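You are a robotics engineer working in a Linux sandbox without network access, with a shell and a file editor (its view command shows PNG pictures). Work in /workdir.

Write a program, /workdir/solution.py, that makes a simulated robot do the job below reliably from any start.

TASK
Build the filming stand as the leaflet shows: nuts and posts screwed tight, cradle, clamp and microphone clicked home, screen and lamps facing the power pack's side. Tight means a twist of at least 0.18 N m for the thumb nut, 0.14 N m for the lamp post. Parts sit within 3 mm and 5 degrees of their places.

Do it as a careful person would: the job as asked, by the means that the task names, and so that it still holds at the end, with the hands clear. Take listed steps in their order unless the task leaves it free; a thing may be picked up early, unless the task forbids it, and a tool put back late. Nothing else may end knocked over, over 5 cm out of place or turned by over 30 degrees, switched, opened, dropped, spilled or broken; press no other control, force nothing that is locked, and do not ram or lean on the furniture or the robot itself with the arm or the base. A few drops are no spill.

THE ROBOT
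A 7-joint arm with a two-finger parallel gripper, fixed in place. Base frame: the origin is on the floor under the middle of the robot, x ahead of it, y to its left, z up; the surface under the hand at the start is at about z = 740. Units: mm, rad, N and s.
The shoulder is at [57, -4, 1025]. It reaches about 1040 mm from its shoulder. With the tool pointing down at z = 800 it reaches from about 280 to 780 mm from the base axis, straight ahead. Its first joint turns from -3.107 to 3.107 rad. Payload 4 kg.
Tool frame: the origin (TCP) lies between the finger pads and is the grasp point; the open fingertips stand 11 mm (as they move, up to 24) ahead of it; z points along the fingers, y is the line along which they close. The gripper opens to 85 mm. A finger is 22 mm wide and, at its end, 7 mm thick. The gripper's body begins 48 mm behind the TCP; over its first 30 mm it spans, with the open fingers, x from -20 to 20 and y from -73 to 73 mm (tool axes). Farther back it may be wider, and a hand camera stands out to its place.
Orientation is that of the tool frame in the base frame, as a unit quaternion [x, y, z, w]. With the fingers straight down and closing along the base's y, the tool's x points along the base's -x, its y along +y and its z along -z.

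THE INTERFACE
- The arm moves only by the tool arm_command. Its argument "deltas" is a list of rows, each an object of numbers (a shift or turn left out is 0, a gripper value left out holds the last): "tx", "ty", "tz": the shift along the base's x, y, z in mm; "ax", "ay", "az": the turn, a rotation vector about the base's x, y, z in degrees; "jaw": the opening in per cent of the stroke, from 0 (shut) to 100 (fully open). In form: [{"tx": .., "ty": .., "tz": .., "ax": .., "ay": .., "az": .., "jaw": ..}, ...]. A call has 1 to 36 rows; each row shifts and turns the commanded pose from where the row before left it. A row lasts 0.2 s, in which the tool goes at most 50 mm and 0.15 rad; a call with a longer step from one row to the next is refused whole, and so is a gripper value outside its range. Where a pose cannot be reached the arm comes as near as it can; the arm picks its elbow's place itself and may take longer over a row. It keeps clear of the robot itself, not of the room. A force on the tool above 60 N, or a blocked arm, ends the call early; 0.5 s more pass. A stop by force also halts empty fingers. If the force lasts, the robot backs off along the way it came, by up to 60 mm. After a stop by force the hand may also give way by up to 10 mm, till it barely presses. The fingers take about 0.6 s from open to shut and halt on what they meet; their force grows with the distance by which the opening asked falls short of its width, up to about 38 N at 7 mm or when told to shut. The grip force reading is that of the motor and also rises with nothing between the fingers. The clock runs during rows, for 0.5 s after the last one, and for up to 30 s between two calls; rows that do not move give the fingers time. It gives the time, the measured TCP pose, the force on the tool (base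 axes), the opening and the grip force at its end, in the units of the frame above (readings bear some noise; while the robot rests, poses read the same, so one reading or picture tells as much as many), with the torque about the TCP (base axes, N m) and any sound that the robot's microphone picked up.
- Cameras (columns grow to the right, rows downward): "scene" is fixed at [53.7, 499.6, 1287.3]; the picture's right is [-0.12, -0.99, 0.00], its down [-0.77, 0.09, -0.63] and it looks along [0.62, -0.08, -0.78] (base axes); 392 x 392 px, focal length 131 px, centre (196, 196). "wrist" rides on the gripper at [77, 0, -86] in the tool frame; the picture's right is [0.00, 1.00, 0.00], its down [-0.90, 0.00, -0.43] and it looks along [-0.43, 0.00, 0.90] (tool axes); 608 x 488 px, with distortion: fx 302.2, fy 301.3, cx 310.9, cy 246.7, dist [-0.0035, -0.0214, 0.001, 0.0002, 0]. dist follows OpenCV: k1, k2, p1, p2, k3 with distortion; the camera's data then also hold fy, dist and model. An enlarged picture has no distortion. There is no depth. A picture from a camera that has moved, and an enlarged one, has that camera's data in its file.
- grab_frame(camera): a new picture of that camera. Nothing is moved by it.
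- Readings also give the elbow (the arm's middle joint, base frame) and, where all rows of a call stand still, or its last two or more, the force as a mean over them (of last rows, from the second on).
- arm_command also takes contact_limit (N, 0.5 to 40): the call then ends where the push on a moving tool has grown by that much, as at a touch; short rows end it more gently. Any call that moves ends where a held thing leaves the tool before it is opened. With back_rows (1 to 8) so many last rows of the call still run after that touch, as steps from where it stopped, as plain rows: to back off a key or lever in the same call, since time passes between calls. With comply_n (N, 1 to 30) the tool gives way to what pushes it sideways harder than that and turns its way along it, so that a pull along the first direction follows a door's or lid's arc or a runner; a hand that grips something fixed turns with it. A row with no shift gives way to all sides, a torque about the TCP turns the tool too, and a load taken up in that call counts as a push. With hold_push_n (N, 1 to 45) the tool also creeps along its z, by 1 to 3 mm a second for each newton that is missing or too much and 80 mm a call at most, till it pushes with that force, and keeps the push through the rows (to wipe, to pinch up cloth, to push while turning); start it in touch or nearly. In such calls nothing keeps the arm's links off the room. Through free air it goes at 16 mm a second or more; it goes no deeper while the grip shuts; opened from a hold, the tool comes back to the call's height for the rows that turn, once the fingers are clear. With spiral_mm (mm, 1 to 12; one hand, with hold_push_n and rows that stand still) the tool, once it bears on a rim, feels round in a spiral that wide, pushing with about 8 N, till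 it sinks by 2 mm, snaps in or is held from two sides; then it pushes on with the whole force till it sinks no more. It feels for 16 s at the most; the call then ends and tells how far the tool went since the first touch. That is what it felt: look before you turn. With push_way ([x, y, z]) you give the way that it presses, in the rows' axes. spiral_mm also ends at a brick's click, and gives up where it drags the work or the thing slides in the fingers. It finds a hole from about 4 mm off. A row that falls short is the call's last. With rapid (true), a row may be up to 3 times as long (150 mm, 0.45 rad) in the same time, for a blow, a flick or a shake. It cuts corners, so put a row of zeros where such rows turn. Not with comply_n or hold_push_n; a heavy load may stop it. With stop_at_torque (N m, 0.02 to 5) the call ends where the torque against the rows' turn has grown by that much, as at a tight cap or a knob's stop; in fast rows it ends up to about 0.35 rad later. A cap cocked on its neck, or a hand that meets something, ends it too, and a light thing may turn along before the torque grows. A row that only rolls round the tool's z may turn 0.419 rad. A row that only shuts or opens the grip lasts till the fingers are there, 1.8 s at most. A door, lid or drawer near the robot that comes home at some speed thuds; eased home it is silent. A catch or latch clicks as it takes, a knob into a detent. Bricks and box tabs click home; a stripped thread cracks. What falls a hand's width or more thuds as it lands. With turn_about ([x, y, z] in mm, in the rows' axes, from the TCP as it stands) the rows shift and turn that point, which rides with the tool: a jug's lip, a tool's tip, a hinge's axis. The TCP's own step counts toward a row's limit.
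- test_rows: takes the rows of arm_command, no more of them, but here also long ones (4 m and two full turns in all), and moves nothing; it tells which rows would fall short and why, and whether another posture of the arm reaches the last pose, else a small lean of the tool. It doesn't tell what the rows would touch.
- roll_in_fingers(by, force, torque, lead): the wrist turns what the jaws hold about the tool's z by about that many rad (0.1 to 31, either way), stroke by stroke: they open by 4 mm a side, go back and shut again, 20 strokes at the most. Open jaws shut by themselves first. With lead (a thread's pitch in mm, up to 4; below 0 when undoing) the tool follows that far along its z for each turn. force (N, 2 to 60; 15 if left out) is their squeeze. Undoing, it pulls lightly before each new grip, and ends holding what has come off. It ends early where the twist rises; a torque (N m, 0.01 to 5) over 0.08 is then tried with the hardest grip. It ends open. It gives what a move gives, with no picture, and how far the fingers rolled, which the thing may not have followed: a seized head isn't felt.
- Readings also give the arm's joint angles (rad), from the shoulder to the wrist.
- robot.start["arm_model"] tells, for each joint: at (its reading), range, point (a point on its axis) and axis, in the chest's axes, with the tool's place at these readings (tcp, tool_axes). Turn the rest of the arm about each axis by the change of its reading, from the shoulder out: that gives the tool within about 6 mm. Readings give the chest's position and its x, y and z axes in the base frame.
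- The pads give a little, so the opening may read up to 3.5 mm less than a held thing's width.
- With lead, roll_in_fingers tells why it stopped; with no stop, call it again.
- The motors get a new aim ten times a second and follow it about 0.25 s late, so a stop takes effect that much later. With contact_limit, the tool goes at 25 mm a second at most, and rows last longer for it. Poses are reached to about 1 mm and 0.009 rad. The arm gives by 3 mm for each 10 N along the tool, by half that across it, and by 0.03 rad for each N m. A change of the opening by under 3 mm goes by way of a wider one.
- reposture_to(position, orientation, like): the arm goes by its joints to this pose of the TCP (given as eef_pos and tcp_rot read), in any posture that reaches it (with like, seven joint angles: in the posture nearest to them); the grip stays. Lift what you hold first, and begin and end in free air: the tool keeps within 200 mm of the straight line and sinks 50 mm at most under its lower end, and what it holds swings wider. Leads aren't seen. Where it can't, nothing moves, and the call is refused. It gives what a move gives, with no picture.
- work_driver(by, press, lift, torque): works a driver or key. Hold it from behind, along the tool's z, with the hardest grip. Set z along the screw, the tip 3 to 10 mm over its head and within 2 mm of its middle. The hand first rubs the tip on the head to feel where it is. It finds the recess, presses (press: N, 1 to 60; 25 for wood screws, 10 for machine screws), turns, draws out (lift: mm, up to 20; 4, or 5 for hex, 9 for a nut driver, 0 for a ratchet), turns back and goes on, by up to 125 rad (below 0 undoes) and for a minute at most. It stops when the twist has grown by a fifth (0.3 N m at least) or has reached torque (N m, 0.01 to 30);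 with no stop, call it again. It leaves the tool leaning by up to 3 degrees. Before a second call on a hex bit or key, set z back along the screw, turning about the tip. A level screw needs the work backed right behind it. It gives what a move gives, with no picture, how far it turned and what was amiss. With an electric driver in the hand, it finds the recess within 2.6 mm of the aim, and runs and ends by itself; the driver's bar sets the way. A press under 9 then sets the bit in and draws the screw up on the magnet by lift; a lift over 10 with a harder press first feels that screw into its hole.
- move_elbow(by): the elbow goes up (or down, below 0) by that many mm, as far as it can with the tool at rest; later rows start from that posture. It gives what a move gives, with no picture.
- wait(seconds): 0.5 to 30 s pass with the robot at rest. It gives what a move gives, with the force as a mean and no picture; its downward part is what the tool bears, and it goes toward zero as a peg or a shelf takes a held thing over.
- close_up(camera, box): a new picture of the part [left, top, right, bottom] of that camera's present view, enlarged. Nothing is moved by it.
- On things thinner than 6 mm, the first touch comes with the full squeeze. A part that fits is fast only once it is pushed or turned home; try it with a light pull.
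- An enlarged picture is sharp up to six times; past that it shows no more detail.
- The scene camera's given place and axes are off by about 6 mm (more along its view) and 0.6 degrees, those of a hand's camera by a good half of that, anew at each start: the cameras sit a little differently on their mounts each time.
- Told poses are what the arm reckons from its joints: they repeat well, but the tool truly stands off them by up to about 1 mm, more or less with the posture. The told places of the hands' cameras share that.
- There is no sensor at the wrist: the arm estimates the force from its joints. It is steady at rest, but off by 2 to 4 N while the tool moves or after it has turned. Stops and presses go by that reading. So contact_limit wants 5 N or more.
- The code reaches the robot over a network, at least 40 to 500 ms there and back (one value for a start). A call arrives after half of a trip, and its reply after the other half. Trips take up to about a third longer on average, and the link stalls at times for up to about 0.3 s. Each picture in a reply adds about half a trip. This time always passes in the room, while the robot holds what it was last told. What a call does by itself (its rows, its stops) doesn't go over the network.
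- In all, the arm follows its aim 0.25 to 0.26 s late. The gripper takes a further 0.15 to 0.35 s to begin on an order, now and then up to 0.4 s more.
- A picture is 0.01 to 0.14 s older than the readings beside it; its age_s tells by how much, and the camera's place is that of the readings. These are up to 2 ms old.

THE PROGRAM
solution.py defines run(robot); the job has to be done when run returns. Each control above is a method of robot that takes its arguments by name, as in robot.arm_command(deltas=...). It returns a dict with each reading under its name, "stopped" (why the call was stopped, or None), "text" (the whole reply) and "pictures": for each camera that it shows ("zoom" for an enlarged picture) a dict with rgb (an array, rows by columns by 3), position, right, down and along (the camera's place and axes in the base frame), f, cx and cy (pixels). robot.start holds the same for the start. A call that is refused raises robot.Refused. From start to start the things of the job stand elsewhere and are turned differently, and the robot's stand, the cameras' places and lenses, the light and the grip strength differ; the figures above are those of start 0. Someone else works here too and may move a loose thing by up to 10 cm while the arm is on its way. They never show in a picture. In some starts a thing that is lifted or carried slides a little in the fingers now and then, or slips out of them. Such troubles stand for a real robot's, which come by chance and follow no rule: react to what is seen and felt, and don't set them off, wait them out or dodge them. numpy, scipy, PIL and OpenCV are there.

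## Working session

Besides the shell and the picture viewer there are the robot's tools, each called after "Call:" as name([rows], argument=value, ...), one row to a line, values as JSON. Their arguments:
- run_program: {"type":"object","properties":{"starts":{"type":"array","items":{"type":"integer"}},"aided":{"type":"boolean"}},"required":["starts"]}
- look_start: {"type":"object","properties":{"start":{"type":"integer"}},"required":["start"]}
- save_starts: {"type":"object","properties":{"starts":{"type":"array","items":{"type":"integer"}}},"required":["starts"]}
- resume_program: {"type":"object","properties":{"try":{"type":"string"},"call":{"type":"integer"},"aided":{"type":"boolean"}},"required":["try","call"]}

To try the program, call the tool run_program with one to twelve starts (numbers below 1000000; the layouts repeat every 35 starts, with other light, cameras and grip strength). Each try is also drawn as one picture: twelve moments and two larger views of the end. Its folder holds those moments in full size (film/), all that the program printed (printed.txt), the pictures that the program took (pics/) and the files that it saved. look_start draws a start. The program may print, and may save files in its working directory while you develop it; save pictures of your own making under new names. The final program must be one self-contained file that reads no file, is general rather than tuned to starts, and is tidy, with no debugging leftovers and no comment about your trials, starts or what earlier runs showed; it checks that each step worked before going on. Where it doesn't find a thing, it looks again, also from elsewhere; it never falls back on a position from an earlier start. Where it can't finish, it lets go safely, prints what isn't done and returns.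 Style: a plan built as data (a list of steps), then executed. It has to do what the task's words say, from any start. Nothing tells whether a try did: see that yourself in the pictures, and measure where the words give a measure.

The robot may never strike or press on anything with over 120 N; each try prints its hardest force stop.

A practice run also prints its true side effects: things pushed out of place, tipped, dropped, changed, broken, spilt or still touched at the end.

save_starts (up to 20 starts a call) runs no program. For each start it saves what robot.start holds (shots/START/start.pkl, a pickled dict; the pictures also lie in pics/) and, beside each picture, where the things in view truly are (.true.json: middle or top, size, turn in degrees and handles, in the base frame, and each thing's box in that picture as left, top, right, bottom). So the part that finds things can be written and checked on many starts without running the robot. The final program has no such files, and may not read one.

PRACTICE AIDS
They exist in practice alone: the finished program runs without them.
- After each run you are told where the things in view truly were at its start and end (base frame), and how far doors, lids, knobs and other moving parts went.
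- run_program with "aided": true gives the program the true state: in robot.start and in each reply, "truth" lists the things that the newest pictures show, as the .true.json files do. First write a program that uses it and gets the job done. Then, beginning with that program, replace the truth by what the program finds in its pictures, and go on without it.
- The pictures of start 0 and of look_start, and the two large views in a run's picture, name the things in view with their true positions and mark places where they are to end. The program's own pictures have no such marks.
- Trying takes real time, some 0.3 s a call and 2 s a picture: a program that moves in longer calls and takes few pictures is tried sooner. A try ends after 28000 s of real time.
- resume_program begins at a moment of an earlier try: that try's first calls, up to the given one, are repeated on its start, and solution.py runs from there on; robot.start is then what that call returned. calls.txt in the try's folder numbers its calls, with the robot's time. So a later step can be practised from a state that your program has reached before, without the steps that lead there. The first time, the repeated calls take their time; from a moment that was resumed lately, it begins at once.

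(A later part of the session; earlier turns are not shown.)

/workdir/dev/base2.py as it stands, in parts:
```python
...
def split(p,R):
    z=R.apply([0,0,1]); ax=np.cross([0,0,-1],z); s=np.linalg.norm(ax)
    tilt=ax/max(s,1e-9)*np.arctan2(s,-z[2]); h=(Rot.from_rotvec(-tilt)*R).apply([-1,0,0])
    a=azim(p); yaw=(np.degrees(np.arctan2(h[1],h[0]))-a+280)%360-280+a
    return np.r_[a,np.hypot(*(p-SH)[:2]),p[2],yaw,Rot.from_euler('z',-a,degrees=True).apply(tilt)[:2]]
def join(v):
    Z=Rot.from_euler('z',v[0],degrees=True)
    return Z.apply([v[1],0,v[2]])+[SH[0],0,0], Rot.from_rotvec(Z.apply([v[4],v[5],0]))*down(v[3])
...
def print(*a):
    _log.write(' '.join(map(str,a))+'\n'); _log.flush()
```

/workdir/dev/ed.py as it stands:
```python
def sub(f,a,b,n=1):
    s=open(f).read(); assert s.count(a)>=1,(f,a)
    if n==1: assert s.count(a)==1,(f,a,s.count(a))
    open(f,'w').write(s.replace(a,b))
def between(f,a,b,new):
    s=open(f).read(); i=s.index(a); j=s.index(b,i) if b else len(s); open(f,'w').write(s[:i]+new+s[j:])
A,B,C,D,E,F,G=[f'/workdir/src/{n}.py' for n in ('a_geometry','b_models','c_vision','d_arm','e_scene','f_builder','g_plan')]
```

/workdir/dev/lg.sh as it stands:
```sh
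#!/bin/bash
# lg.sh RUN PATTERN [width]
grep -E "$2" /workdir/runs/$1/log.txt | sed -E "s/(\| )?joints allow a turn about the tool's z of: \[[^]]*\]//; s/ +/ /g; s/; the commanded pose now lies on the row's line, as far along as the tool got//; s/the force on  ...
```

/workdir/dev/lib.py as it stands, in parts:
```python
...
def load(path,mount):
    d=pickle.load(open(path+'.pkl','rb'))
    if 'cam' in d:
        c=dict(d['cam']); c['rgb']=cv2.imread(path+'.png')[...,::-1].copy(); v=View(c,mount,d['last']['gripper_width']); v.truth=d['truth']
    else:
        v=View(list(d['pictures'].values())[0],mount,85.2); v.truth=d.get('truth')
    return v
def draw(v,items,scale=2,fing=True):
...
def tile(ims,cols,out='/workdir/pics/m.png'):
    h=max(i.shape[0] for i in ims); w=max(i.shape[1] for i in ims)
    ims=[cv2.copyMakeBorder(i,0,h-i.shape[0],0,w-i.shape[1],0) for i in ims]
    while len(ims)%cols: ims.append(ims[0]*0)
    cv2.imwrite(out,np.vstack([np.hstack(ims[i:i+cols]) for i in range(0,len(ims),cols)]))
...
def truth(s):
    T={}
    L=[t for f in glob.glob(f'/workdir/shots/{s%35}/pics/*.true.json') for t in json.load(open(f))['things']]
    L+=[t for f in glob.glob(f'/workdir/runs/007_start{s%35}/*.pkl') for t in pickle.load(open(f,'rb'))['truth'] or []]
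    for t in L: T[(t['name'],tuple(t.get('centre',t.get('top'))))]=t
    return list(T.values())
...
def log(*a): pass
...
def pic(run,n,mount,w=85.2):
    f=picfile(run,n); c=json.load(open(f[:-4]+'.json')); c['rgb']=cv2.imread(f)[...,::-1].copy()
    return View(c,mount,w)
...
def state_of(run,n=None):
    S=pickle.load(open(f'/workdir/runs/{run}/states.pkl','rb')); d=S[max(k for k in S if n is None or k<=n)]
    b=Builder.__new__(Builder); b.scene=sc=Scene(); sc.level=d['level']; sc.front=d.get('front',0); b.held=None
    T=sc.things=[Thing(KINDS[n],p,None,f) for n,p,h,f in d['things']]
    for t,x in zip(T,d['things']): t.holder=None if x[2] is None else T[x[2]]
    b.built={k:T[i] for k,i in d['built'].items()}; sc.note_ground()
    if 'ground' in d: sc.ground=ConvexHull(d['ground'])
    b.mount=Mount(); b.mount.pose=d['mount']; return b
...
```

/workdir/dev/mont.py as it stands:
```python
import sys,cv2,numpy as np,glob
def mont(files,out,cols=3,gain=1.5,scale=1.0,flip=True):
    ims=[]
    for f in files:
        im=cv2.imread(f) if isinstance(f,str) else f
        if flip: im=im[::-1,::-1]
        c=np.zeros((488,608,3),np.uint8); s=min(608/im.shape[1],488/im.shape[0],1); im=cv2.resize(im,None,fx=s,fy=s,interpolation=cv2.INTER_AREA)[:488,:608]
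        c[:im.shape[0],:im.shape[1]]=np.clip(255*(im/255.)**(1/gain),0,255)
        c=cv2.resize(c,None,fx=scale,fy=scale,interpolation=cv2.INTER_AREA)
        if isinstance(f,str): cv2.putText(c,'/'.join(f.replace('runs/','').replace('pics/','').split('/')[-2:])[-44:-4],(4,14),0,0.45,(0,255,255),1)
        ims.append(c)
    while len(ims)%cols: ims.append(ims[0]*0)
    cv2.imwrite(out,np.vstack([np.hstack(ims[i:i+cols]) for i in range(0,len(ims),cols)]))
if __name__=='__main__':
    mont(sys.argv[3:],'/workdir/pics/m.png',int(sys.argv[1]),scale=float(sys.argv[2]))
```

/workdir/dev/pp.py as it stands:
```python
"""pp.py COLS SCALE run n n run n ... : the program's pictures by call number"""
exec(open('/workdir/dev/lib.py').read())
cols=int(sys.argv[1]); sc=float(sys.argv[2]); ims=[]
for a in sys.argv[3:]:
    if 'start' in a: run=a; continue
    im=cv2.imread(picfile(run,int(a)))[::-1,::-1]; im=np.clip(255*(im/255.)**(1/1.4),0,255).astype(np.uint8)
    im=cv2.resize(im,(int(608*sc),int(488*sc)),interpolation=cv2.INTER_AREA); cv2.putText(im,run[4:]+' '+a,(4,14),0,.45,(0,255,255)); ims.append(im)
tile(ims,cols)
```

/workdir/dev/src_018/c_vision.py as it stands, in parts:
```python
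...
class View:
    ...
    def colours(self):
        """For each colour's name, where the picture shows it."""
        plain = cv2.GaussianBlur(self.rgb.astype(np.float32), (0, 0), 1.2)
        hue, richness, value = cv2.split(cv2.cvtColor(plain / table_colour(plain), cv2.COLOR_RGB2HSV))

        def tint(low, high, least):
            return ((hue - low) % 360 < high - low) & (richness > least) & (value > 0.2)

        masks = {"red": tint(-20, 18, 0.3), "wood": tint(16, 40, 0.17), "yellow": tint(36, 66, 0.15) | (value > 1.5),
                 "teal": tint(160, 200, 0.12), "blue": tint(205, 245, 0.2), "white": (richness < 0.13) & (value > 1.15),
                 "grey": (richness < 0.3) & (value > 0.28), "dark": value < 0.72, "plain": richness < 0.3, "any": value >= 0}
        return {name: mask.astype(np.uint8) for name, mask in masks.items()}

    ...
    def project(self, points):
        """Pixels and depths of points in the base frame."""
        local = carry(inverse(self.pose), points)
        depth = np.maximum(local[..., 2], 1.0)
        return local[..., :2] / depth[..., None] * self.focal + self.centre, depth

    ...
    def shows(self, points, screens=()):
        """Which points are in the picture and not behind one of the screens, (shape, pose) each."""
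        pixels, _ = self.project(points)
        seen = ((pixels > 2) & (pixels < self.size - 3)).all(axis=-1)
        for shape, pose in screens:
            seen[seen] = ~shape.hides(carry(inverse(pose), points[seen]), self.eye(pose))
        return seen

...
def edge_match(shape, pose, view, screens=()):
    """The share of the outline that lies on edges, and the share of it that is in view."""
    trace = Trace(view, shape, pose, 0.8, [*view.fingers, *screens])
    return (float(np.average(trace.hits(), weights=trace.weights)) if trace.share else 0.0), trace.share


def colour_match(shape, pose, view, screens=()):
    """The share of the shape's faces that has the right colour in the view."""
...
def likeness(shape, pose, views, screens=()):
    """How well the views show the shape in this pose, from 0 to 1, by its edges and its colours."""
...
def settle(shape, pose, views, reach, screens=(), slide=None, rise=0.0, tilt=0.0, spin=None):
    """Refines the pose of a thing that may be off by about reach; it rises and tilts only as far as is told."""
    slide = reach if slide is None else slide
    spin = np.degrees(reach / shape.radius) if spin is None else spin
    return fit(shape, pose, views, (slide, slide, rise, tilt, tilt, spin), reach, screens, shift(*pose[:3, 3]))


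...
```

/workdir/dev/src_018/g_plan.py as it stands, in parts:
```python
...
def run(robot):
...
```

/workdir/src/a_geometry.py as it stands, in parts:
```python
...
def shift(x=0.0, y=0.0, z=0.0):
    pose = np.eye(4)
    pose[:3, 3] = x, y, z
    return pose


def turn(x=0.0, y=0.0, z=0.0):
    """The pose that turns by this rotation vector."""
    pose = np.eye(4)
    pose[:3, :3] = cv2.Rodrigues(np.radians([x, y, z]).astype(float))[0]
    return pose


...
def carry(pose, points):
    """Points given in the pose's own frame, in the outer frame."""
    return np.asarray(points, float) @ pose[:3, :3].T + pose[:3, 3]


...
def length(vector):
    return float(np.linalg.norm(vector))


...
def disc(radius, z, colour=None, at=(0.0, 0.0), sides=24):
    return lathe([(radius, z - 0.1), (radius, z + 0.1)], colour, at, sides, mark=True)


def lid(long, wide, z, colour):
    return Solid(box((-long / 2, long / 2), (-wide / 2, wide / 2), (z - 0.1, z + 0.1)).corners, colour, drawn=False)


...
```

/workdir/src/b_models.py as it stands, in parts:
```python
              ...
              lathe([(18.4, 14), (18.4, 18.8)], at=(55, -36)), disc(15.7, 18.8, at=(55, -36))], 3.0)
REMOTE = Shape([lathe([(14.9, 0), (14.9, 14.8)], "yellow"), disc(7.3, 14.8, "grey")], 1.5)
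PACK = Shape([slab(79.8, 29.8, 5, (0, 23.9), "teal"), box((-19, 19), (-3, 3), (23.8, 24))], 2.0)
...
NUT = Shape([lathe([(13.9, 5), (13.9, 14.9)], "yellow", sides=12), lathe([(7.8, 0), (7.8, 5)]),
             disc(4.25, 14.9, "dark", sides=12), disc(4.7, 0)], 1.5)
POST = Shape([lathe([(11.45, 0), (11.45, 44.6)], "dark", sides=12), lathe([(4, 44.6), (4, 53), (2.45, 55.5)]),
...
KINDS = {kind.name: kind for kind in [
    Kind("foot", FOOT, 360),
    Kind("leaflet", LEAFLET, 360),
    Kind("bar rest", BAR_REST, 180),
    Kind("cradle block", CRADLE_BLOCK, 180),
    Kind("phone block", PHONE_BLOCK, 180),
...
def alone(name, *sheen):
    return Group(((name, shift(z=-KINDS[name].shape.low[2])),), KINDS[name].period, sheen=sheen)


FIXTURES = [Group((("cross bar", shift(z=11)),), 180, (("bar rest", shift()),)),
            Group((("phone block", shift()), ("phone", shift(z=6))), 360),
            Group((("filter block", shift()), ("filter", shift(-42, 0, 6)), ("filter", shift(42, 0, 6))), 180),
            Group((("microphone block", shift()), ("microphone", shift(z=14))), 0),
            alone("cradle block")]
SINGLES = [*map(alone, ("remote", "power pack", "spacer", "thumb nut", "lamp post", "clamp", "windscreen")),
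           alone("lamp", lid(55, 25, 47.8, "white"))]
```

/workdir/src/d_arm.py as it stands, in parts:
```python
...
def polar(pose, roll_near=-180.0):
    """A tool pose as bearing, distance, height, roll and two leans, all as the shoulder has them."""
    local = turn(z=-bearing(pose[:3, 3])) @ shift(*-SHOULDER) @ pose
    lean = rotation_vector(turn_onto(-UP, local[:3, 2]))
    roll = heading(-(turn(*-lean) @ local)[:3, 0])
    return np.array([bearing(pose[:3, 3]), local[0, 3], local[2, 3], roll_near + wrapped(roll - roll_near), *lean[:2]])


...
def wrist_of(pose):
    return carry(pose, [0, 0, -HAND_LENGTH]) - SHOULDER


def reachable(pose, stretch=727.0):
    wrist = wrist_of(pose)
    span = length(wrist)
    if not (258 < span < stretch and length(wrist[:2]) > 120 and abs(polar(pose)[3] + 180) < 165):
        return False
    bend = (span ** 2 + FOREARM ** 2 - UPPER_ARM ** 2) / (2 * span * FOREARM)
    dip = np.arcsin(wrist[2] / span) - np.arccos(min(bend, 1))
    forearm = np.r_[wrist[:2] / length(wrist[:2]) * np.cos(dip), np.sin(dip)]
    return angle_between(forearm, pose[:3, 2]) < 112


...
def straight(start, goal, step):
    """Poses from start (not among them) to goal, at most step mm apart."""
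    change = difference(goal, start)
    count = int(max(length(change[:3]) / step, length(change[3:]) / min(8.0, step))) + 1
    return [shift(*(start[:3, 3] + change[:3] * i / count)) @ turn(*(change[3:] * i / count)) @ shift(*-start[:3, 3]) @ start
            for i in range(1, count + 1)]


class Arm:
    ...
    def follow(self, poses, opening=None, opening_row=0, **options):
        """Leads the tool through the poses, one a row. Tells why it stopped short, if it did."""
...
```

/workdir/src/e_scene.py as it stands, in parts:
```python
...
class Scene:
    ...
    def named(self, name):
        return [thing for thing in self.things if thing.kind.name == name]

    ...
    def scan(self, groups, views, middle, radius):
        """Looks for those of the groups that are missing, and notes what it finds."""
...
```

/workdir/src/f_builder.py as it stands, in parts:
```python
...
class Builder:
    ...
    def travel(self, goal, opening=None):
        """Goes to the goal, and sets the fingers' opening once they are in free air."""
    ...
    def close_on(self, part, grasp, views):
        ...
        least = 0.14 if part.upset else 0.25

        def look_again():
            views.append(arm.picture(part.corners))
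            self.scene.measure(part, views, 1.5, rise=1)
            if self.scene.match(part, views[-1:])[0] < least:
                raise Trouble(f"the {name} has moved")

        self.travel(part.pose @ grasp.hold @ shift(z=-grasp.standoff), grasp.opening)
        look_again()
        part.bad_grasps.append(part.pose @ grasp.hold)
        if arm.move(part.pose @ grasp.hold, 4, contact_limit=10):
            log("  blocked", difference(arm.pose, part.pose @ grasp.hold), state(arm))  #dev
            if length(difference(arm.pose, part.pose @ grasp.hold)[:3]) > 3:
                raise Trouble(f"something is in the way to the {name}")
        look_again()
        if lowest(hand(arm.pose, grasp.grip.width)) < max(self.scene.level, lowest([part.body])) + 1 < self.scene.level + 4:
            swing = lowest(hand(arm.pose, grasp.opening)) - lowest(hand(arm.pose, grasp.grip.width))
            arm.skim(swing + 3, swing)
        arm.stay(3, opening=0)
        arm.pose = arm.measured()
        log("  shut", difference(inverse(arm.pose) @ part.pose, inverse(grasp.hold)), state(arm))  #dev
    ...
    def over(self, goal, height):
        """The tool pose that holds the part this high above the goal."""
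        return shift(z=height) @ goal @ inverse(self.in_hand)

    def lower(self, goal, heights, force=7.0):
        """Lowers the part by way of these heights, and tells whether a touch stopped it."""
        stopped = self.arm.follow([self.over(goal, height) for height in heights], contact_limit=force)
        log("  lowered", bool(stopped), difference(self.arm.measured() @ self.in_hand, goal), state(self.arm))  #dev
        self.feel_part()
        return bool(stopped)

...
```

View /workdir/pics/m.png

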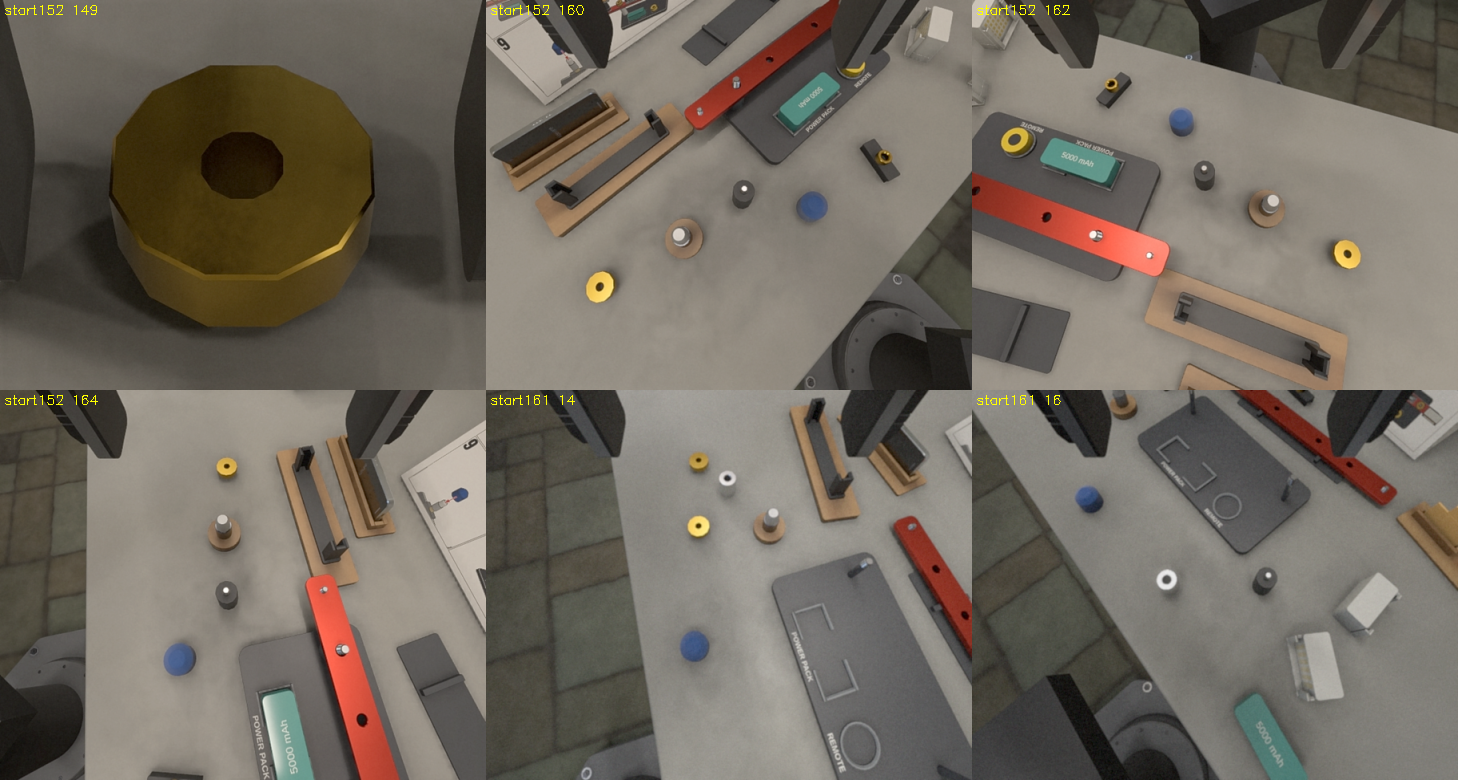

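```bash
cd /workdir && export OMP_NUM_THREADS=1 OPENBLAS_NUM_THREADS=1 && cat > dev/surveys.py <<'E'
exec(open('/workdir/dev/lib.py').read())
RUNS=[os.path.basename(r) for p in ('014','016','017','018','020','021','022','023') for r in sorted(glob.glob(f'/workdir/runs/{p}_*')) if os.path.exists(r+'/states.pkl') and os.path.getsize(r+'/truth.pkl')]
def truths(run,lo,hi):
    f=open(f'/workdir/runs/{run}/truth.pkl','rb'); T={}
    while True:
        try: n,t=pickle.load(f)
        except EOFError: break
        if n>hi: break
        if n>=lo:
            for x in t: T[x['name'],tuple(np.round(np.array(x.get('centre',x.get('top')))))]=x
    return list(T.values())
def survey(run):
    S=pickle.load(open(f'/workdir/runs/{run}/states.pkl','rb')); n=min(S); b=state_of(run,n)
    calls=[int(l.split()[0]) for l in open(f'/workdir/runs/{run}/calls.txt') if 'close_up' in l]
    m=int([l for l in open(f'/workdir/runs/{run}/log.txt') if ' mount ' in l][-1][1:].split()[0])
    return b,[pic(run,c,b.mount) for c in calls if m<c<=n],truths(run,0,n)
E
cat > /tmp/a.py <<'E'
exec(open('/workdir/dev/surveys.py').read())
def one(run):
    b,V,T=survey(run); out=[]; ims=[]
    for t in sorted(T,key=lambda t:t['name']):
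        if t['name'] in ('shutter remote','thumb nut'):
            p=shift(*t['centre'][:2],b.scene.level)@turn(z=t['yaw']); W=[v for v in V if v.shows(p[None,:3,3])[0]]; s=[]
            for sh in (REMOTE,NUT):
                q=settle(sh,p,W,2.); s.append(likeness(sh,q,W))
            out.append(f'{t["name"][-3:]} {s[0]:.2f}/{s[1]:.2f}')
            if t['name']=='shutter remote' and s[0]-s[1]<.1:
                for v in W[:2]:
                    c=v.project(carry(p,[0,0,10]))[0]; ims.append(cv2.resize(cv2.getRectSubPix(v.rgb[...,::-1].copy(),(50,50),tuple(c)),None,fx=3,fy=3))
    return run[:3]+run[9:]+' '+' '.join(out),ims
from multiprocessing import Pool
I=[]
with Pool(2) as P:
    for l,i in P.imap(one,RUNS): print(l); I+=i
tile(I,10)
E
python3 /tmp/a.py
```

```text
01436 ote 0.66/0.40 nut 0.15/0.63 nut 0.17/0.72
01440 ote 0.73/0.43 nut 0.17/0.75 nut 0.16/0.74
01444 ote 0.76/0.46 nut 0.20/0.76 nut 0.14/0.74
01448 ote 0.80/0.43 nut 0.19/0.75 nut 0.20/0.76
01460 ote 0.52/0.53 nut 0.20/0.59 nut 0.18/0.57
01464 ote 0.75/0.38 nut 0.18/0.72 nut 0.18/0.68
01466 ote 0.78/0.41 nut 0.21/0.74 nut 0.19/0.71
01469 ote 0.68/0.36 nut 0.23/0.67 nut 0.17/0.55
016101 ote 0.72/0.41 nut 0.18/0.70 nut 0.22/0.70
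01671 ote 0.79/0.43 nut 0.17/0.70 nut 0.21/0.70
01673 ote 0.54/0.54 nut 0.16/0.63 nut 0.23/0.68
01675 ote 0.76/0.44 nut 0.16/0.73 nut 0.14/0.74
01679 ote 0.80/0.48 nut 0.17/0.79 nut 0.17/0.78
01690 ote 0.66/0.43 nut 0.16/0.68 nut 0.15/0.71
01695 ote 0.63/0.50 nut 0.16/0.70 nut 0.20/0.69
01699 ote 0.67/0.40 nut 0.17/0.62 nut 0.16/0.63
017101 ote 0.72/0.40 nut 0.19/0.67 nut 0.22/0.70
01771 ote 0.78/0.42 nut 0.17/0.67 nut 0.22/0.71
01773 ote 0.56/0.55 nut 0.14/0.65 nut 0.24/0.71
01775 ote 0.76/0.43 nut 0.16/0.74 nut 0.15/0.76
01779 ote 0.82/0.46 nut 0.23/0.79 nut 0.15/0.78
01795 ote 0.62/0.49 nut 0.17/0.73 nut 0.20/0.70
018105 ote 0.89/0.31 nut 0.16/0.74 nut 0.17/0.76
018107 ote 0.81/0.41 nut 0.18/0.74 nut 0.26/0.77
018109 ote 0.77/0.37 nut 0.21/0.70 nut 0.13/0.66
018111 ote 0.61/0.52 nut 0.23/0.67 nut 0.16/0.65
018113 ote 0.71/0.50 nut 0.16/0.72 nut 0.20/0.63
018115 ote 0.67/0.51 nut 0.27/0.77 nut 0.21/0.76
020151 ote 0.73/0.39 nut 0.20/0.73 nut 0.21/0.64
020152 ote 0.72/0.48 nut 0.17/0.74 nut 0.14/0.73
020154 ote 0.72/0.42 nut 0.25/0.77 nut 0.16/0.70
020155 ote 0.70/0.51 nut 0.18/0.70 nut 0.15/0.66
020156 ote 0.82/0.40 nut 0.21/0.75 nut 0.23/0.71
020157 ote 0.81/0.45 nut 0.18/0.64 nut 0.22/0.81
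020158 ote 0.60/0.50 nut 0.23/0.68 nut 0.28/0.65
020160 ote 0.65/0.43 nut 0.12/0.66 nut 0.14/0.68
020161 ote 0.63/0.54 nut 0.21/0.59 nut 0.21/0.64
020162 ote 0.66/0.45 nut 0.18/0.66 nut 0.23/0.67
020163 ote 0.74/0.43 nut 0.13/0.65 nut 0.29/0.68
020164 ote 0.69/0.43 nut 0.24/0.75 nut 0.18/0.68
```

View /workdir/pics/m.png

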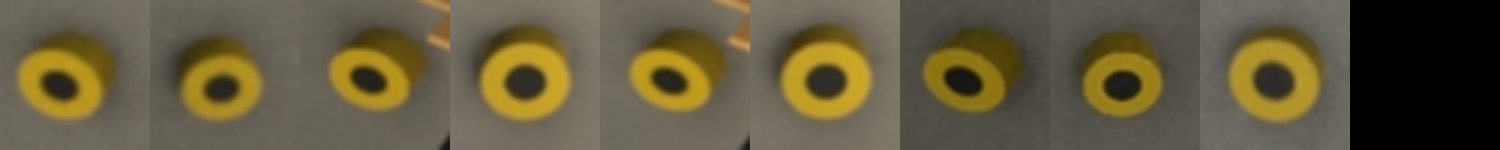

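```bash
cd /workdir && export OMP_NUM_THREADS=1 OPENBLAS_NUM_THREADS=1 && cat > /tmp/e.py <<'E'
exec(open('/workdir/dev/ed.py').read())
sub(B,'disc(7.3, 14.8, "grey")','disc(7.3, 14.8, "metal")')
sub(C,'''"dark": value < 0.72, "plain": richness < 0.3, "any": value >= 0}''','''"metal": (richness < 0.4) | (value < 0.72),
                 "dark": value < 0.72, "plain": richness < 0.3, "any": value >= 0}''')
sub(F,'''        stopped = self.arm.follow([self.over(goal, height) for height in heights], contact_limit=force)
''','''        first, *others = [self.over(goal, height) for height in heights]
        stopped = self.arm.follow(straight(self.arm.pose, first, 5) + others, contact_limit=force)
''')
E
python3 /tmp/e.py; sed -i 's/s\[0\]-s\[1\]<.1/s[0]-s[1]<.25/' /tmp/a.py; python3 /tmp/a.py | awk '{split($3,a,"/"); split($5,b,"/"); split($7,c,"/"); printf "%.2f %.2f %.2f | ", a[1]-a[2], b[2]-b[1], c[2]-c[1]}'; echo; dev/lg.sh 020_start161 "^\[(15[2-9]|16[0-2]) " 330 | grep -vE "picture|measure"; grep -h "joints allow" runs/020_start161/log.txt | grep "fell short" | sed 's/.*w[0-9]/w/' ; ls runs/020_start161/film; python3 dev/pp.py 3 0.8 020_start161 151 163 165
```

```text
0.30 0.45 0.53 | 0.37 0.57 0.57 | 0.36 0.55 0.56 | 0.40 0.55 0.52 | 0.07 0.37 0.37 | 0.40 0.52 0.48 | 0.43 0.51 0.51 | 0.38 0.44 0.37 | 0.39 0.51 0.46 | 0.38 0.48 0.44 | 0.10 0.45 0.44 | 0.40 0.56 0.58 | 0.37 0.62 0.57 | 0.30 0.46 0.55 | 0.21 0.52 0.48 | 0.31 0.43 0.45 | 0.38 0.46 0.46 | 0.39 0.45 0.44 | 0.12 0.50 0.46 | 0.40 0.57 0.60 | 0.40 0.55 0.61 | 0.22 0.55 0.49 | 0.59 0.57 0.55 | 0.42 0.53 0.50 | 0.42 0.49 0.51 | 0.22 0.43 0.47 | 0.26 0.54 0.40 | 0.32 0.44 0.54 | 0.37 0.52 0.41 | 0.30 0.56 0.58 | 0.37 0.51 0.52 | 0.24 0.51 0.48 | 0.44 0.53 0.45 | 0.38 0.45 0.57 | 0.18 0.45 0.37 | 0.28 0.49 0.53 |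 0.18 0.38 0.39 | 0.26 0.41 0.41 | 0.35 0.50 0.36 | 0.32 0.50 0.48 | 
[154 423] travel [ 318.2 471.5 794. -141.8 135. ] rows 1 44 it fell short F[-7.2, 1.8, 10.0] T[-0.54, 0.23, -0.71] w50.4 g0.1  [ 319.3 472.5 826.7 -168.4 138. ]
[154 423] TROUBLE the arm stopped on its way (it fell short)
[159 428] travel [ 471.9 290. 1035.1 95.1 180. ] rows 1 16 it fell short F[-6.1, 1.7, 8.5] T[-0.41, 0.22, -0.65] w85.2 g0.2  [ 315.2 472.2 834.8 -168.9 137.9]
[159 428] TROUBLE the arm stopped on its way (it fell short)
00_0s.png
01_28s.png
02_83s.png
03_118s.png
04_167s.png
05_197s.png
06_251s.png
07_308s.png
08_381s.png
09_470s.png
10_567s.png
11_681s.pngTraceback (most recent call last):
  File "/workdir/dev/pp.py", line 6, in <module>
    im=cv2.imread(picfile(run,int(a)))[::-1,::-1]; im=np.clip(255*(im/255.)**(1/1.4),0,255).astype(np.uint8)
                  ~~~~~~~^^^^^^^^^^^^
  File "<string>", line 67, in picfile
ValueError: 151 is not in list
```

```bash
cd /workdir && export OMP_NUM_THREADS=1 OPENBLAS_NUM_THREADS=1 && cat > /tmp/e.py <<'E'
exec(open('/workdir/dev/ed.py').read())
sub(B,'''SINGLES = [*map(alone, ("remote", "power pack", "spacer", "thumb nut", "lamp post", "clamp", "windscreen")),
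           alone("lamp", lid(55, 25, 47.8, "white"))]''','''SINGLES = [*map(alone, ("remote", "power pack", "spacer", "thumb nut", "lamp post", "clamp", "windscreen")),
           alone("lamp", lid(55, 25, 47.8, "white"))]''')
sub(B,'''disc(4.25, 14.9, "dark", sides=12), disc(4.7, 0)]''','''lid(10.5, 10.5, 14.85, "brass"), disc(4.25, 14.9, "dark", sides=12), disc(4.7, 0)]''')
sub(C,'''"dark": value < 0.72, "plain"''','''"brass": tint(36, 66, 0.4) | (value > 1.3), "dark": value < 0.72, "plain"''')
E
cp -r src /tmp/src_a; python3 /tmp/e.py; python3 /tmp/a.py | awk '{split($3,a,"/"); split($5,b,"/"); split($7,c,"/"); printf "%.2f %.2f %.2f | ", a[1]-a[2], b[2], c[2]}'; echo; sed -n 148,162p runs/020_start161/calls.txt | cut -c1-150; python3 - <<'E'
import pickle
d=pickle.load(open('/workdir/shots/21/start.pkl','rb'))
print(d['arm_model'])
E
```

```text
0.34 0.62 0.72 | 0.41 0.74 0.73 | 0.39 0.77 0.75 | 0.40 0.75 0.75 | 0.09 0.60 0.57 | 0.45 0.72 0.68 | 0.48 0.75 0.72 | 0.41 0.68 0.55 | 0.44 0.71 0.70 | 0.43 0.69 0.71 | 0.10 0.64 0.69 | 0.45 0.73 0.74 | 0.42 0.79 0.77 | 0.34 0.68 0.71 | 0.23 0.71 0.70 | 0.35 0.62 0.62 | 0.42 0.69 0.71 | 0.44 0.68 0.71 | 0.12 0.66 0.71 | 0.45 0.74 0.75 | 0.43 0.79 0.78 | 0.24 0.73 0.70 | 0.61 0.72 0.76 | 0.45 0.75 0.77 | 0.45 0.71 0.67 | 0.26 0.67 0.65 | 0.31 0.71 0.65 | 0.37 0.76 0.77 | 0.42 0.72 0.64 | 0.35 0.74 0.73 | 0.39 0.78 0.70 | 0.28 0.70 0.66 | 0.48 0.75 0.72 | 0.43 0.67 0.81 | 0.23 0.69 0.66 | 0.32 0.66 0.69 | 0.18 0.61 0.63 | 0.30 0.66 0.67 | 0.40 0.65 0.69 | 0.34 0.75 0.69 | 
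148 397.6 s arm_command
149 397.7 s close_up
150 419.8 s arm_command
151 421.6 s arm_command
152 422.8 s wait
153 423.9 s wait
154 424.9 s arm_command
155 426.0 s wait
156 427.3 s arm_command
157 428.4 s wait
158 429.5 s wait
159 430.5 s arm_command
160 431.6 s wait
161 435.7 s arm_command
162 435.8 s close_up
{'at': [-0.36128, 0.6531, -0.96063, 1.43815, 0.53843, 1.32854, 2.51135], 'range': [[-3.05433, 3.05433], [-2.19911, 2.19911], [-3.05433, 3.05433], [0.03491, 2.53073], [-3.05433, 3.05433], [-2.04204, 2.04204], [-3.05433, 3.05433]], 'point': [[60.0, 0.0, -128.4], [58.1, -5.0, 0.0], [175.4, -56.2, 167.1], [292.4, -96.5, 337.4], [453.3, 27.6, 290.5], [536.3, 88.4, 265.1], [536.1, 88.5, 97.6]], 'axis': [[0.0, 0.0, 1.0], [0.3535, 0.9355, 0.0], [-0.5684, 0.2148, -0.7942], [-0.4064, 0.7661, 0.498], [-0.7843, -0.5721, 0.24], [-0.5893, 0.8079, 0.0002], [0.0002, -0.0001, 1.0]], 'slides': [False, False, False, False, False, False, False], 'tcp': [536.1, 88.6, -44.4], 'tool_axes': [[-1.0, 0.0002, 0.0002], [0.0002, 1.0, 0.0001], [-0.0002, 0.0001, -1.0]]}
```

```bash
cd /workdir && export OMP_NUM_THREADS=1 OPENBLAS_NUM_THREADS=1 && cp /tmp/src_a/*.py src/ && cat > /tmp/e.py <<'E'
exec(open('/workdir/dev/ed.py').read())
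sub(F,'''        self.travel(part.pose @ grasp.hold @ shift(z=-grasp.standoff), grasp.opening)
        look_again()
        part.bad_grasps.append(part.pose @ grasp.hold)
''','''        part.bad_grasps.append(part.pose @ grasp.hold)
        self.travel(part.pose @ grasp.hold @ shift(z=-grasp.standoff), grasp.opening)
        look_again()
''')
sub(D,'''    wrist = wrist_of(pose)
    span = length(wrist)
    if not (258 < span < stretch and length(wrist[:2]) > 120 and abs(polar(pose)[3] + 180) < 165):
''','''    wrist, (roll, sideways) = wrist_of(pose), polar(pose)[3:5]
    span = length(wrist)
    if not (258 < span < stretch and length(wrist[:2]) > 120 and abs(roll + 180) + 0.7 * abs(sideways) < 165):
''')
E
python3 /tmp/e.py; cat > /tmp/b.py <<'E'
exec(open('/workdir/dev/surveys.py').read())
ims=[]
for run in ('014_start60','017_start73','020_start161'):
    b,V,T=survey(run)
    for t in T:
        if t['name']=='shutter remote':
            p=shift(*t['centre'][:2],b.scene.level); W=[v for v in V if v.shows(p[None,:3,3])[0]]
            for sh in (REMOTE,NUT):
                q=settle(sh,p,W,2.); print(run,[(*np.round(edge_match(sh,q,v),2).tolist(),round(colour_match(sh,q,v),2)) for v in W])
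                v=W[-1]; im=draw(v,[(sh,q)],5)[::-1,::-1].copy(); c=v.project(carry(p,[0,0,10]))[0]*5; ims.append(cv2.getRectSubPix(im,(250,250),tuple(c)))
tile(ims,6)
E
python3 /tmp/b.py
```

```text
014_start60 [(0.64, 1.0, 0.91), (0.67, 1.0, 0.85), (0.7, 1.0, 0.86), (0.71, 1.0, 0.92)]
014_start60 [(0.64, 1.0, 0.96), (0.61, 1.0, 0.97), (0.52, 1.0, 0.96), (0.43, 1.0, 0.99)]
017_start73 [(0.66, 1.0, 0.9), (0.77, 1.0, 0.91), (0.78, 1.0, 0.95)]
017_start73 [(0.6, 1.0, 1.0), (0.55, 1.0, 0.97), (0.52, 1.0, 0.99)]
020_start161 [(0.8, 1.0, 0.91)]
020_start161 [(0.58, 1.0, 1.0)]
```

View /workdir/pics/m.png

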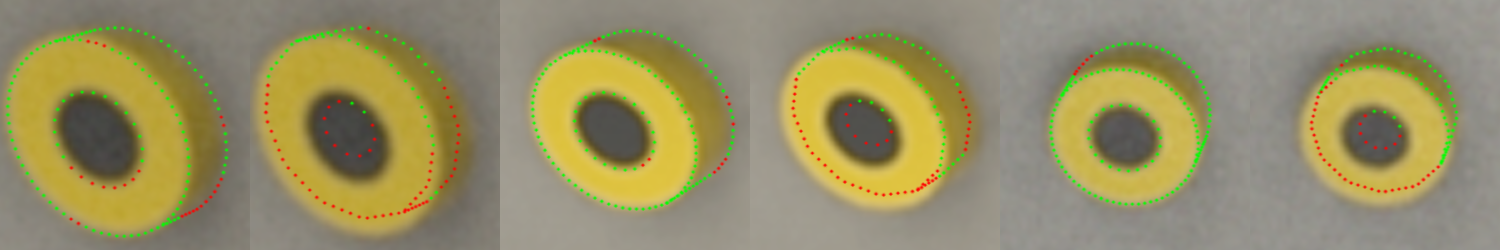

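```bash
cd /workdir && export OMP_NUM_THREADS=1 OPENBLAS_NUM_THREADS=1 && for r in 6.9 6.5; do sed -i -E "s/disc\([0-9.]+, 14.8, \"metal\"\)/disc($r, 14.8, \"metal\")/" src/b_models.py; sed -i 's/s\[0\]-s\[1\]<.25/s[0]-s[1]<.35/' /tmp/a.py; python3 /tmp/a.py | awk '{split($3,a,"/"); split($5,b,"/"); split($7,c,"/"); print a[1]-a[2], a[1], b[2]-b[1], c[2]-c[1]}' | sort -n | awk '{if (NR<6) printf "%s | ", $0; s+=$2; m=(m==""||$3<m)?$3:m; m=$4<m?$4:m} END {print s/NR, m}'; done
```

```text
0.14 0.67 0.35 0.36 | 0.16 0.70 0.44 0.42 | 0.18 0.73 0.48 0.45 | 0.21 0.71 0.45 0.36 | 0.23 0.77 0.37 0.38 | 0.8075 0.33
0.16 0.69 0.35 0.35 | 0.2 0.74 0.43 0.42 | 0.21 0.76 0.47 0.44 | 0.24 0.74 0.42 0.35 | 0.26 0.78 0.4 0.45 | 0.80825 0.34
```

```bash
cd /workdir && export OMP_NUM_THREADS=1 OPENBLAS_NUM_THREADS=1 && sed -i -E "s/disc\([0-9.]+, 14.8, \"metal\"\)/disc(6.6, 14.8, \"metal\")/" src/b_models.py; cat > dev/t33.py <<'E'
"""whole survey against the truth, with margins"""
exec(open('/workdir/dev/surveys.py').read())
KN={k.name:n for n,v in NAMES.items() for k in KINDS.values() if k.shape is v[0]}
def one(run):
    b,V,T=survey(run); sc=b.scene; sc.things=sc.named('foot')+sc.named('leaflet'); S=[]; s0=sc.sightings; t0=time.time()
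    def spy(shape,*a):
        r=s0(shape,*a); S.extend((g.members[-1][0],s,carry(p@g.members[-1][1],[0,0,0]) if g.members[-1][0]!='filter' else p[:3,3]) for g in FIXTURES+SINGLES if g.shape is shape for s,p in r); return r
    sc.sightings=spy; sc.scan(FIXTURES+SINGLES,V,sc.things[0].middle,620); out=[]
    for k,n in KN.items():
        ts=[np.array(t['centre']) for t in T if t['name']==n]
        for c in ts:
            if not any(length(p.middle-c)<5 for p in sc.named(k)): out.append(f'MISSING {k}')
        for p in sc.named(k):
            if not any(length(p.middle-c)<5 for c in ts): out.append(f'FALSE {k}')
        good=[max([s for m,s,p in S if m==k and length((p-c)[:2])<(50 if k=='filter' else 8)],default=0) for c in ts]
        bad=max([s for m,s,p in S if m==k and all(length((p-c)[:2])>(70 if k in('filter','cross bar','phone') else 25) for c in ts)],default=0)
        if k not in('foot','cradle') and good and (min(good)<.52 or min(good)-bad<.15): out.append(f'{k} {min(good):.2f}/{bad:.2f}')
    return run[:3]+' '+run[9:]+': '+', '.join(out)
from multiprocessing import Pool
with Pool(2) as P:
    for l in P.imap(one,[r for r in RUNS if r[:3] in sys.argv[1:] or r in sys.argv[1:]]): print(l,flush=True)
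E
python3 dev/t33.py 020 014 018 017 016_start90 016_start99 > /tmp/t33.txt 2>&1
```

```text
Still running in the background as job /tmp/bash_jobs.1000/0b3b58679018 (pid 8349).
```

```bash
cd /workdir && dev/lg.sh 020_start162 "^\[(44[6-9]|45[0-9]|46[0-9]|47[0-9]) " 200 | grep -vE "picture|travel" | head -24; echo; dev/lg.sh 020_start156 "^\[(12[2-9]|13[0-9]|18[0-2]) " 250 | grep -vE "picture|travel|measure" | head -14; cat /tmp/t33.txt
```

```text
[450 1154] measure foot 2 [-0.03 -0.35 -0. -0. 0. 0.01] 0.78 [0.83 0.38] v450a
[450 1154] measure phone 2 [-1.84 -1.72 -1.38 -1.12 1.73 0.12] 0.83 [0.83 0.7 ] v450b
[450 1154] seated phone [-0.98 -1.17 -1.4 ] 0.11 2.06
[450 1154] SAVED 450 real 2358 cpu 168
[450 1154] STEP clamp
[452 1159] measure clamp 1 [ 0.12 0.11 -0. -0. 0. -0.42] 0.02 [0.02 1. ] v452a
[452 1159] measure clamp 1 [-0.03 0.91 -0. -0. 0. -1.74] 0.02 [0.02 1. ] v452b
[452 1159] GONE ['clamp']
[458 1173] seek [147.28 414.32 759.27] [] ['clamp']
[458 1173] glimpsed clamp 0.53 [178.3 460.2 748.5 99.3 1.3]
[464 1209] pinned clamp 0.72 [178.3 460.4 747.2 99. 0.3] None v464a
[472 1233] pinned clamp 0.74 [178.4 460.6 747.6 99. 0.2] None v472a
[472 1233] grasp cost 0.39 ((0, 0, 0), 17.4, 37.4, array([ 75.59, 475.61, -257.71, -156.54, 0. , 0. ]), array([ 0. , 0. , 18.5]), True)
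[474 1244] measure clamp 4 [ 0.06 -0.04 0.08 -0. 0. 0. ] 0.78 [0.87 1. ] v474a
[476 1248] measure clamp 5 [-0. -0. -0. -0. 0. 0.02] 0.80 [0.85 1. ] v476a
[477 1250] shut [-0.04 -0.76 -0.58 0.01 -0.16 -0.47] F[-0.2, 0.1, -0.5] T[0.07, 0.08, 0.22] w17.6 g32.1  
[478 1252] lifted True F[0.2, -0.3, -0.6] T[-0.07, 0.05, -0.5] w17.6 g31.4 

[123 258] hold [-0.17 0.01 0.73 0. 0.61 -0. ] 0.80 0.85 v123a
[125 263] lowered True [ 0.69 0.31 13.13 0.42 0.22 -0.06] F[-1.0, -0.4, 0.2] T[0.11, -0.15, -0.04] w26.0 g40.6 | stopped in row 8: force
[126 263] hold [-0.16 -0.02 -0.04 0. -0.05 -0.01] 0.86 0.86 v126a
[127 281] spiral [ 0.21 1.08 7.94 0.61 0.33 -0.06] F[-4.6, -3.4, 10.8] T[0.15, -0.15, -0.03] w25.6 g41.1  | the tool went since the first touch: [0.1, 0.0, -0.2]
[128 284] stroke 1905.46 6.94 F[-6.5, -6.0, 6.8] T[0.14, -0.23, 0.14] w26.0 g40.9 
[132 298] stroke 1605.46 1.14 F[1.4, 1.6, 0.5] T[-0.09, 0.5, -0.13] w27.3 g23.0 
[137 312] stroke 1305.46 -0.26 F[1.0, 1.9, 3.1] T[-0.69, 0.65, -0.24] w26.0 g16.7 
[180 443] hold [ 0.23 0. -0.14 0.01 0.81 -0. ] 0.92 0.93 v180a
[181 447] spiral [-0.3 -0.59 6.86 -0.08 -0.02 -0.16] F[-0.3, 0.8, 0.1] T[-0.08, -0.08, 0.04] w27.9 g40.8  | the tool went since the first touch: [-0.8, -1.0, -5.6] | stopped in row 8: it sank and bears again, or is held from two sides; 
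[182 450] stroke 1886.75 6.26 F[-1.1, -2.7, -0.9] T[0.25, -0.15, -0.02] w27.9 g41.3 
014 36: FALSE foot, lamp 0.54/0.52, FALSE clamp, FALSE microphone
014 40: FALSE foot, FALSE clamp, FALSE microphone
014 44: FALSE foot, FALSE clamp, FALSE microphone
014 48: FALSE foot, FALSE microphone
014 60: FALSE foot, thumb nut 0.58/0.52, FALSE clamp, FALSE microphone, windscreen 0.51/0.00
014 64: FALSE foot, MISSING remote, FALSE remote, MISSING power pack, FALSE power pack, MISSING spacer, MISSING spacer, FALSE spacer, FALSE spacer, spacer 0.61/0.56, MISSING cross bar, FALSE cross bar, MISSING thumb nut, MISSING thumb nut, FALSE thumb nut, FALSE thumb nut, MISSING lamp post, MISSING lamp post, FALSE lamp post, FALSE lamp post, MISSING cradle, FALSE cradle, MISSING lamp, MISSING lamp, FALSE lamp, FALSE lamp, lamp 0.53/0.49, MISSING phone, FALSE phone, MISSING filter, MISSING filter, FALSE filter, FALSE filter, FALSE clamp, FALSE microphone, MISSING windscreen, FALSE windscreen
014 66: FALSE foot, FALSE microphone
014 69: FALSE foot, lamp 0.59/0.57, FALSE clamp, FALSE microphone, windscreen 0.49/0.00
016 90: FALSE foot, FALSE clamp, FALSE microphone
016 99: FALSE foot, lamp 0.54/0.45, FALSE clamp, FALSE microphone
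017 101: FALSE foot, FALSE clamp, FALSE microphone
017 71: FALSE foot, FALSE clamp, FALSE microphone
017 73: FALSE foot, thumb nut 0.65/0.55, FALSE clamp, FALSE microphone
017 75: FALSE foot, FALSE clamp, FALSE microphone
```

```bash
cd /workdir && ls && wc -l src/*.py && tail -60 /tmp/t33.txt; ps aux | grep t33 | head
```

```text
dev
ls_truth.py
pics
runs
shots
solution.py
src
start0
   211 src/a_geometry.py
   209 src/b_models.py
   480 src/c_vision.py
   196 src/d_arm.py
   294 src/e_scene.py
   830 src/f_builder.py
    37 src/g_plan.py
  2257 total
014 36: FALSE foot, lamp 0.54/0.52, FALSE clamp, FALSE microphone
014 40: FALSE foot, FALSE clamp, FALSE microphone
014 44: FALSE foot, FALSE clamp, FALSE microphone
014 48: FALSE foot, FALSE microphone
014 60: FALSE foot, thumb nut 0.58/0.52, FALSE clamp, FALSE microphone, windscreen 0.51/0.00
014 64: FALSE foot, MISSING remote, FALSE remote, MISSING power pack, FALSE power pack, MISSING spacer, MISSING spacer, FALSE spacer, FALSE spacer, spacer 0.61/0.56, MISSING cross bar, FALSE cross bar, MISSING thumb nut, MISSING thumb nut, FALSE thumb nut, FALSE thumb nut, MISSING lamp post, MISSING lamp post, FALSE lamp post, FALSE lamp post, MISSING cradle, FALSE cradle, MISSING lamp, MISSING lamp, FALSE lamp, FALSE lamp, lamp 0.53/0.49, MISSING phone, FALSE phone, MISSING filter, MISSING filter, FALSE filter, FALSE filter, FALSE clamp, FALSE microphone, MISSING windscreen, FALSE windscreen
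014 66: FALSE foot, FALSE microphone
014 69: FALSE foot, lamp 0.59/0.57, FALSE clamp, FALSE microphone, windscreen 0.49/0.00
016 90: FALSE foot, FALSE clamp, FALSE microphone
016 99: FALSE foot, lamp 0.54/0.45, FALSE clamp, FALSE microphone
017 101: FALSE foot, FALSE clamp, FALSE microphone
017 71: FALSE foot, FALSE clamp, FALSE microphone
017 73: FALSE foot, thumb nut 0.65/0.55, FALSE clamp, FALSE microphone
017 75: FALSE foot, FALSE clamp, FALSE microphone
017 79: FALSE foot, FALSE clamp, FALSE microphone
017 95: FALSE foot, FALSE clamp, FALSE microphone
018 105: FALSE foot, FALSE clamp, FALSE microphone
018 107: FALSE foot, FALSE clamp, FALSE microphone
018 109: FALSE foot, lamp 0.59/0.50, FALSE clamp, FALSE microphone
018 111: FALSE foot, thumb nut 0.66/0.53, FALSE microphone
018 113: thumb nut 0.63/0.51
018 115: FALSE foot, FALSE clamp, FALSE microphone
020 151: FALSE foot, FALSE clamp, FALSE microphone
020 152: FALSE foot, FALSE clamp, FALSE microphone
020 154: FALSE foot, FALSE microphone
020 155: FALSE foot, FALSE microphone
020 156: FALSE foot, FALSE microphone
020 157: FALSE foot, FALSE microphone
020 158: FALSE foot, thumb nut 0.64/0.57, lamp 0.59/0.46, FALSE clamp, FALSE microphone
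020 160: FALSE foot, FALSE clamp, FALSE microphone
agent     8610  0.0  0.0   4320  2636 ?        S    08:07   0:00 grep t33
```

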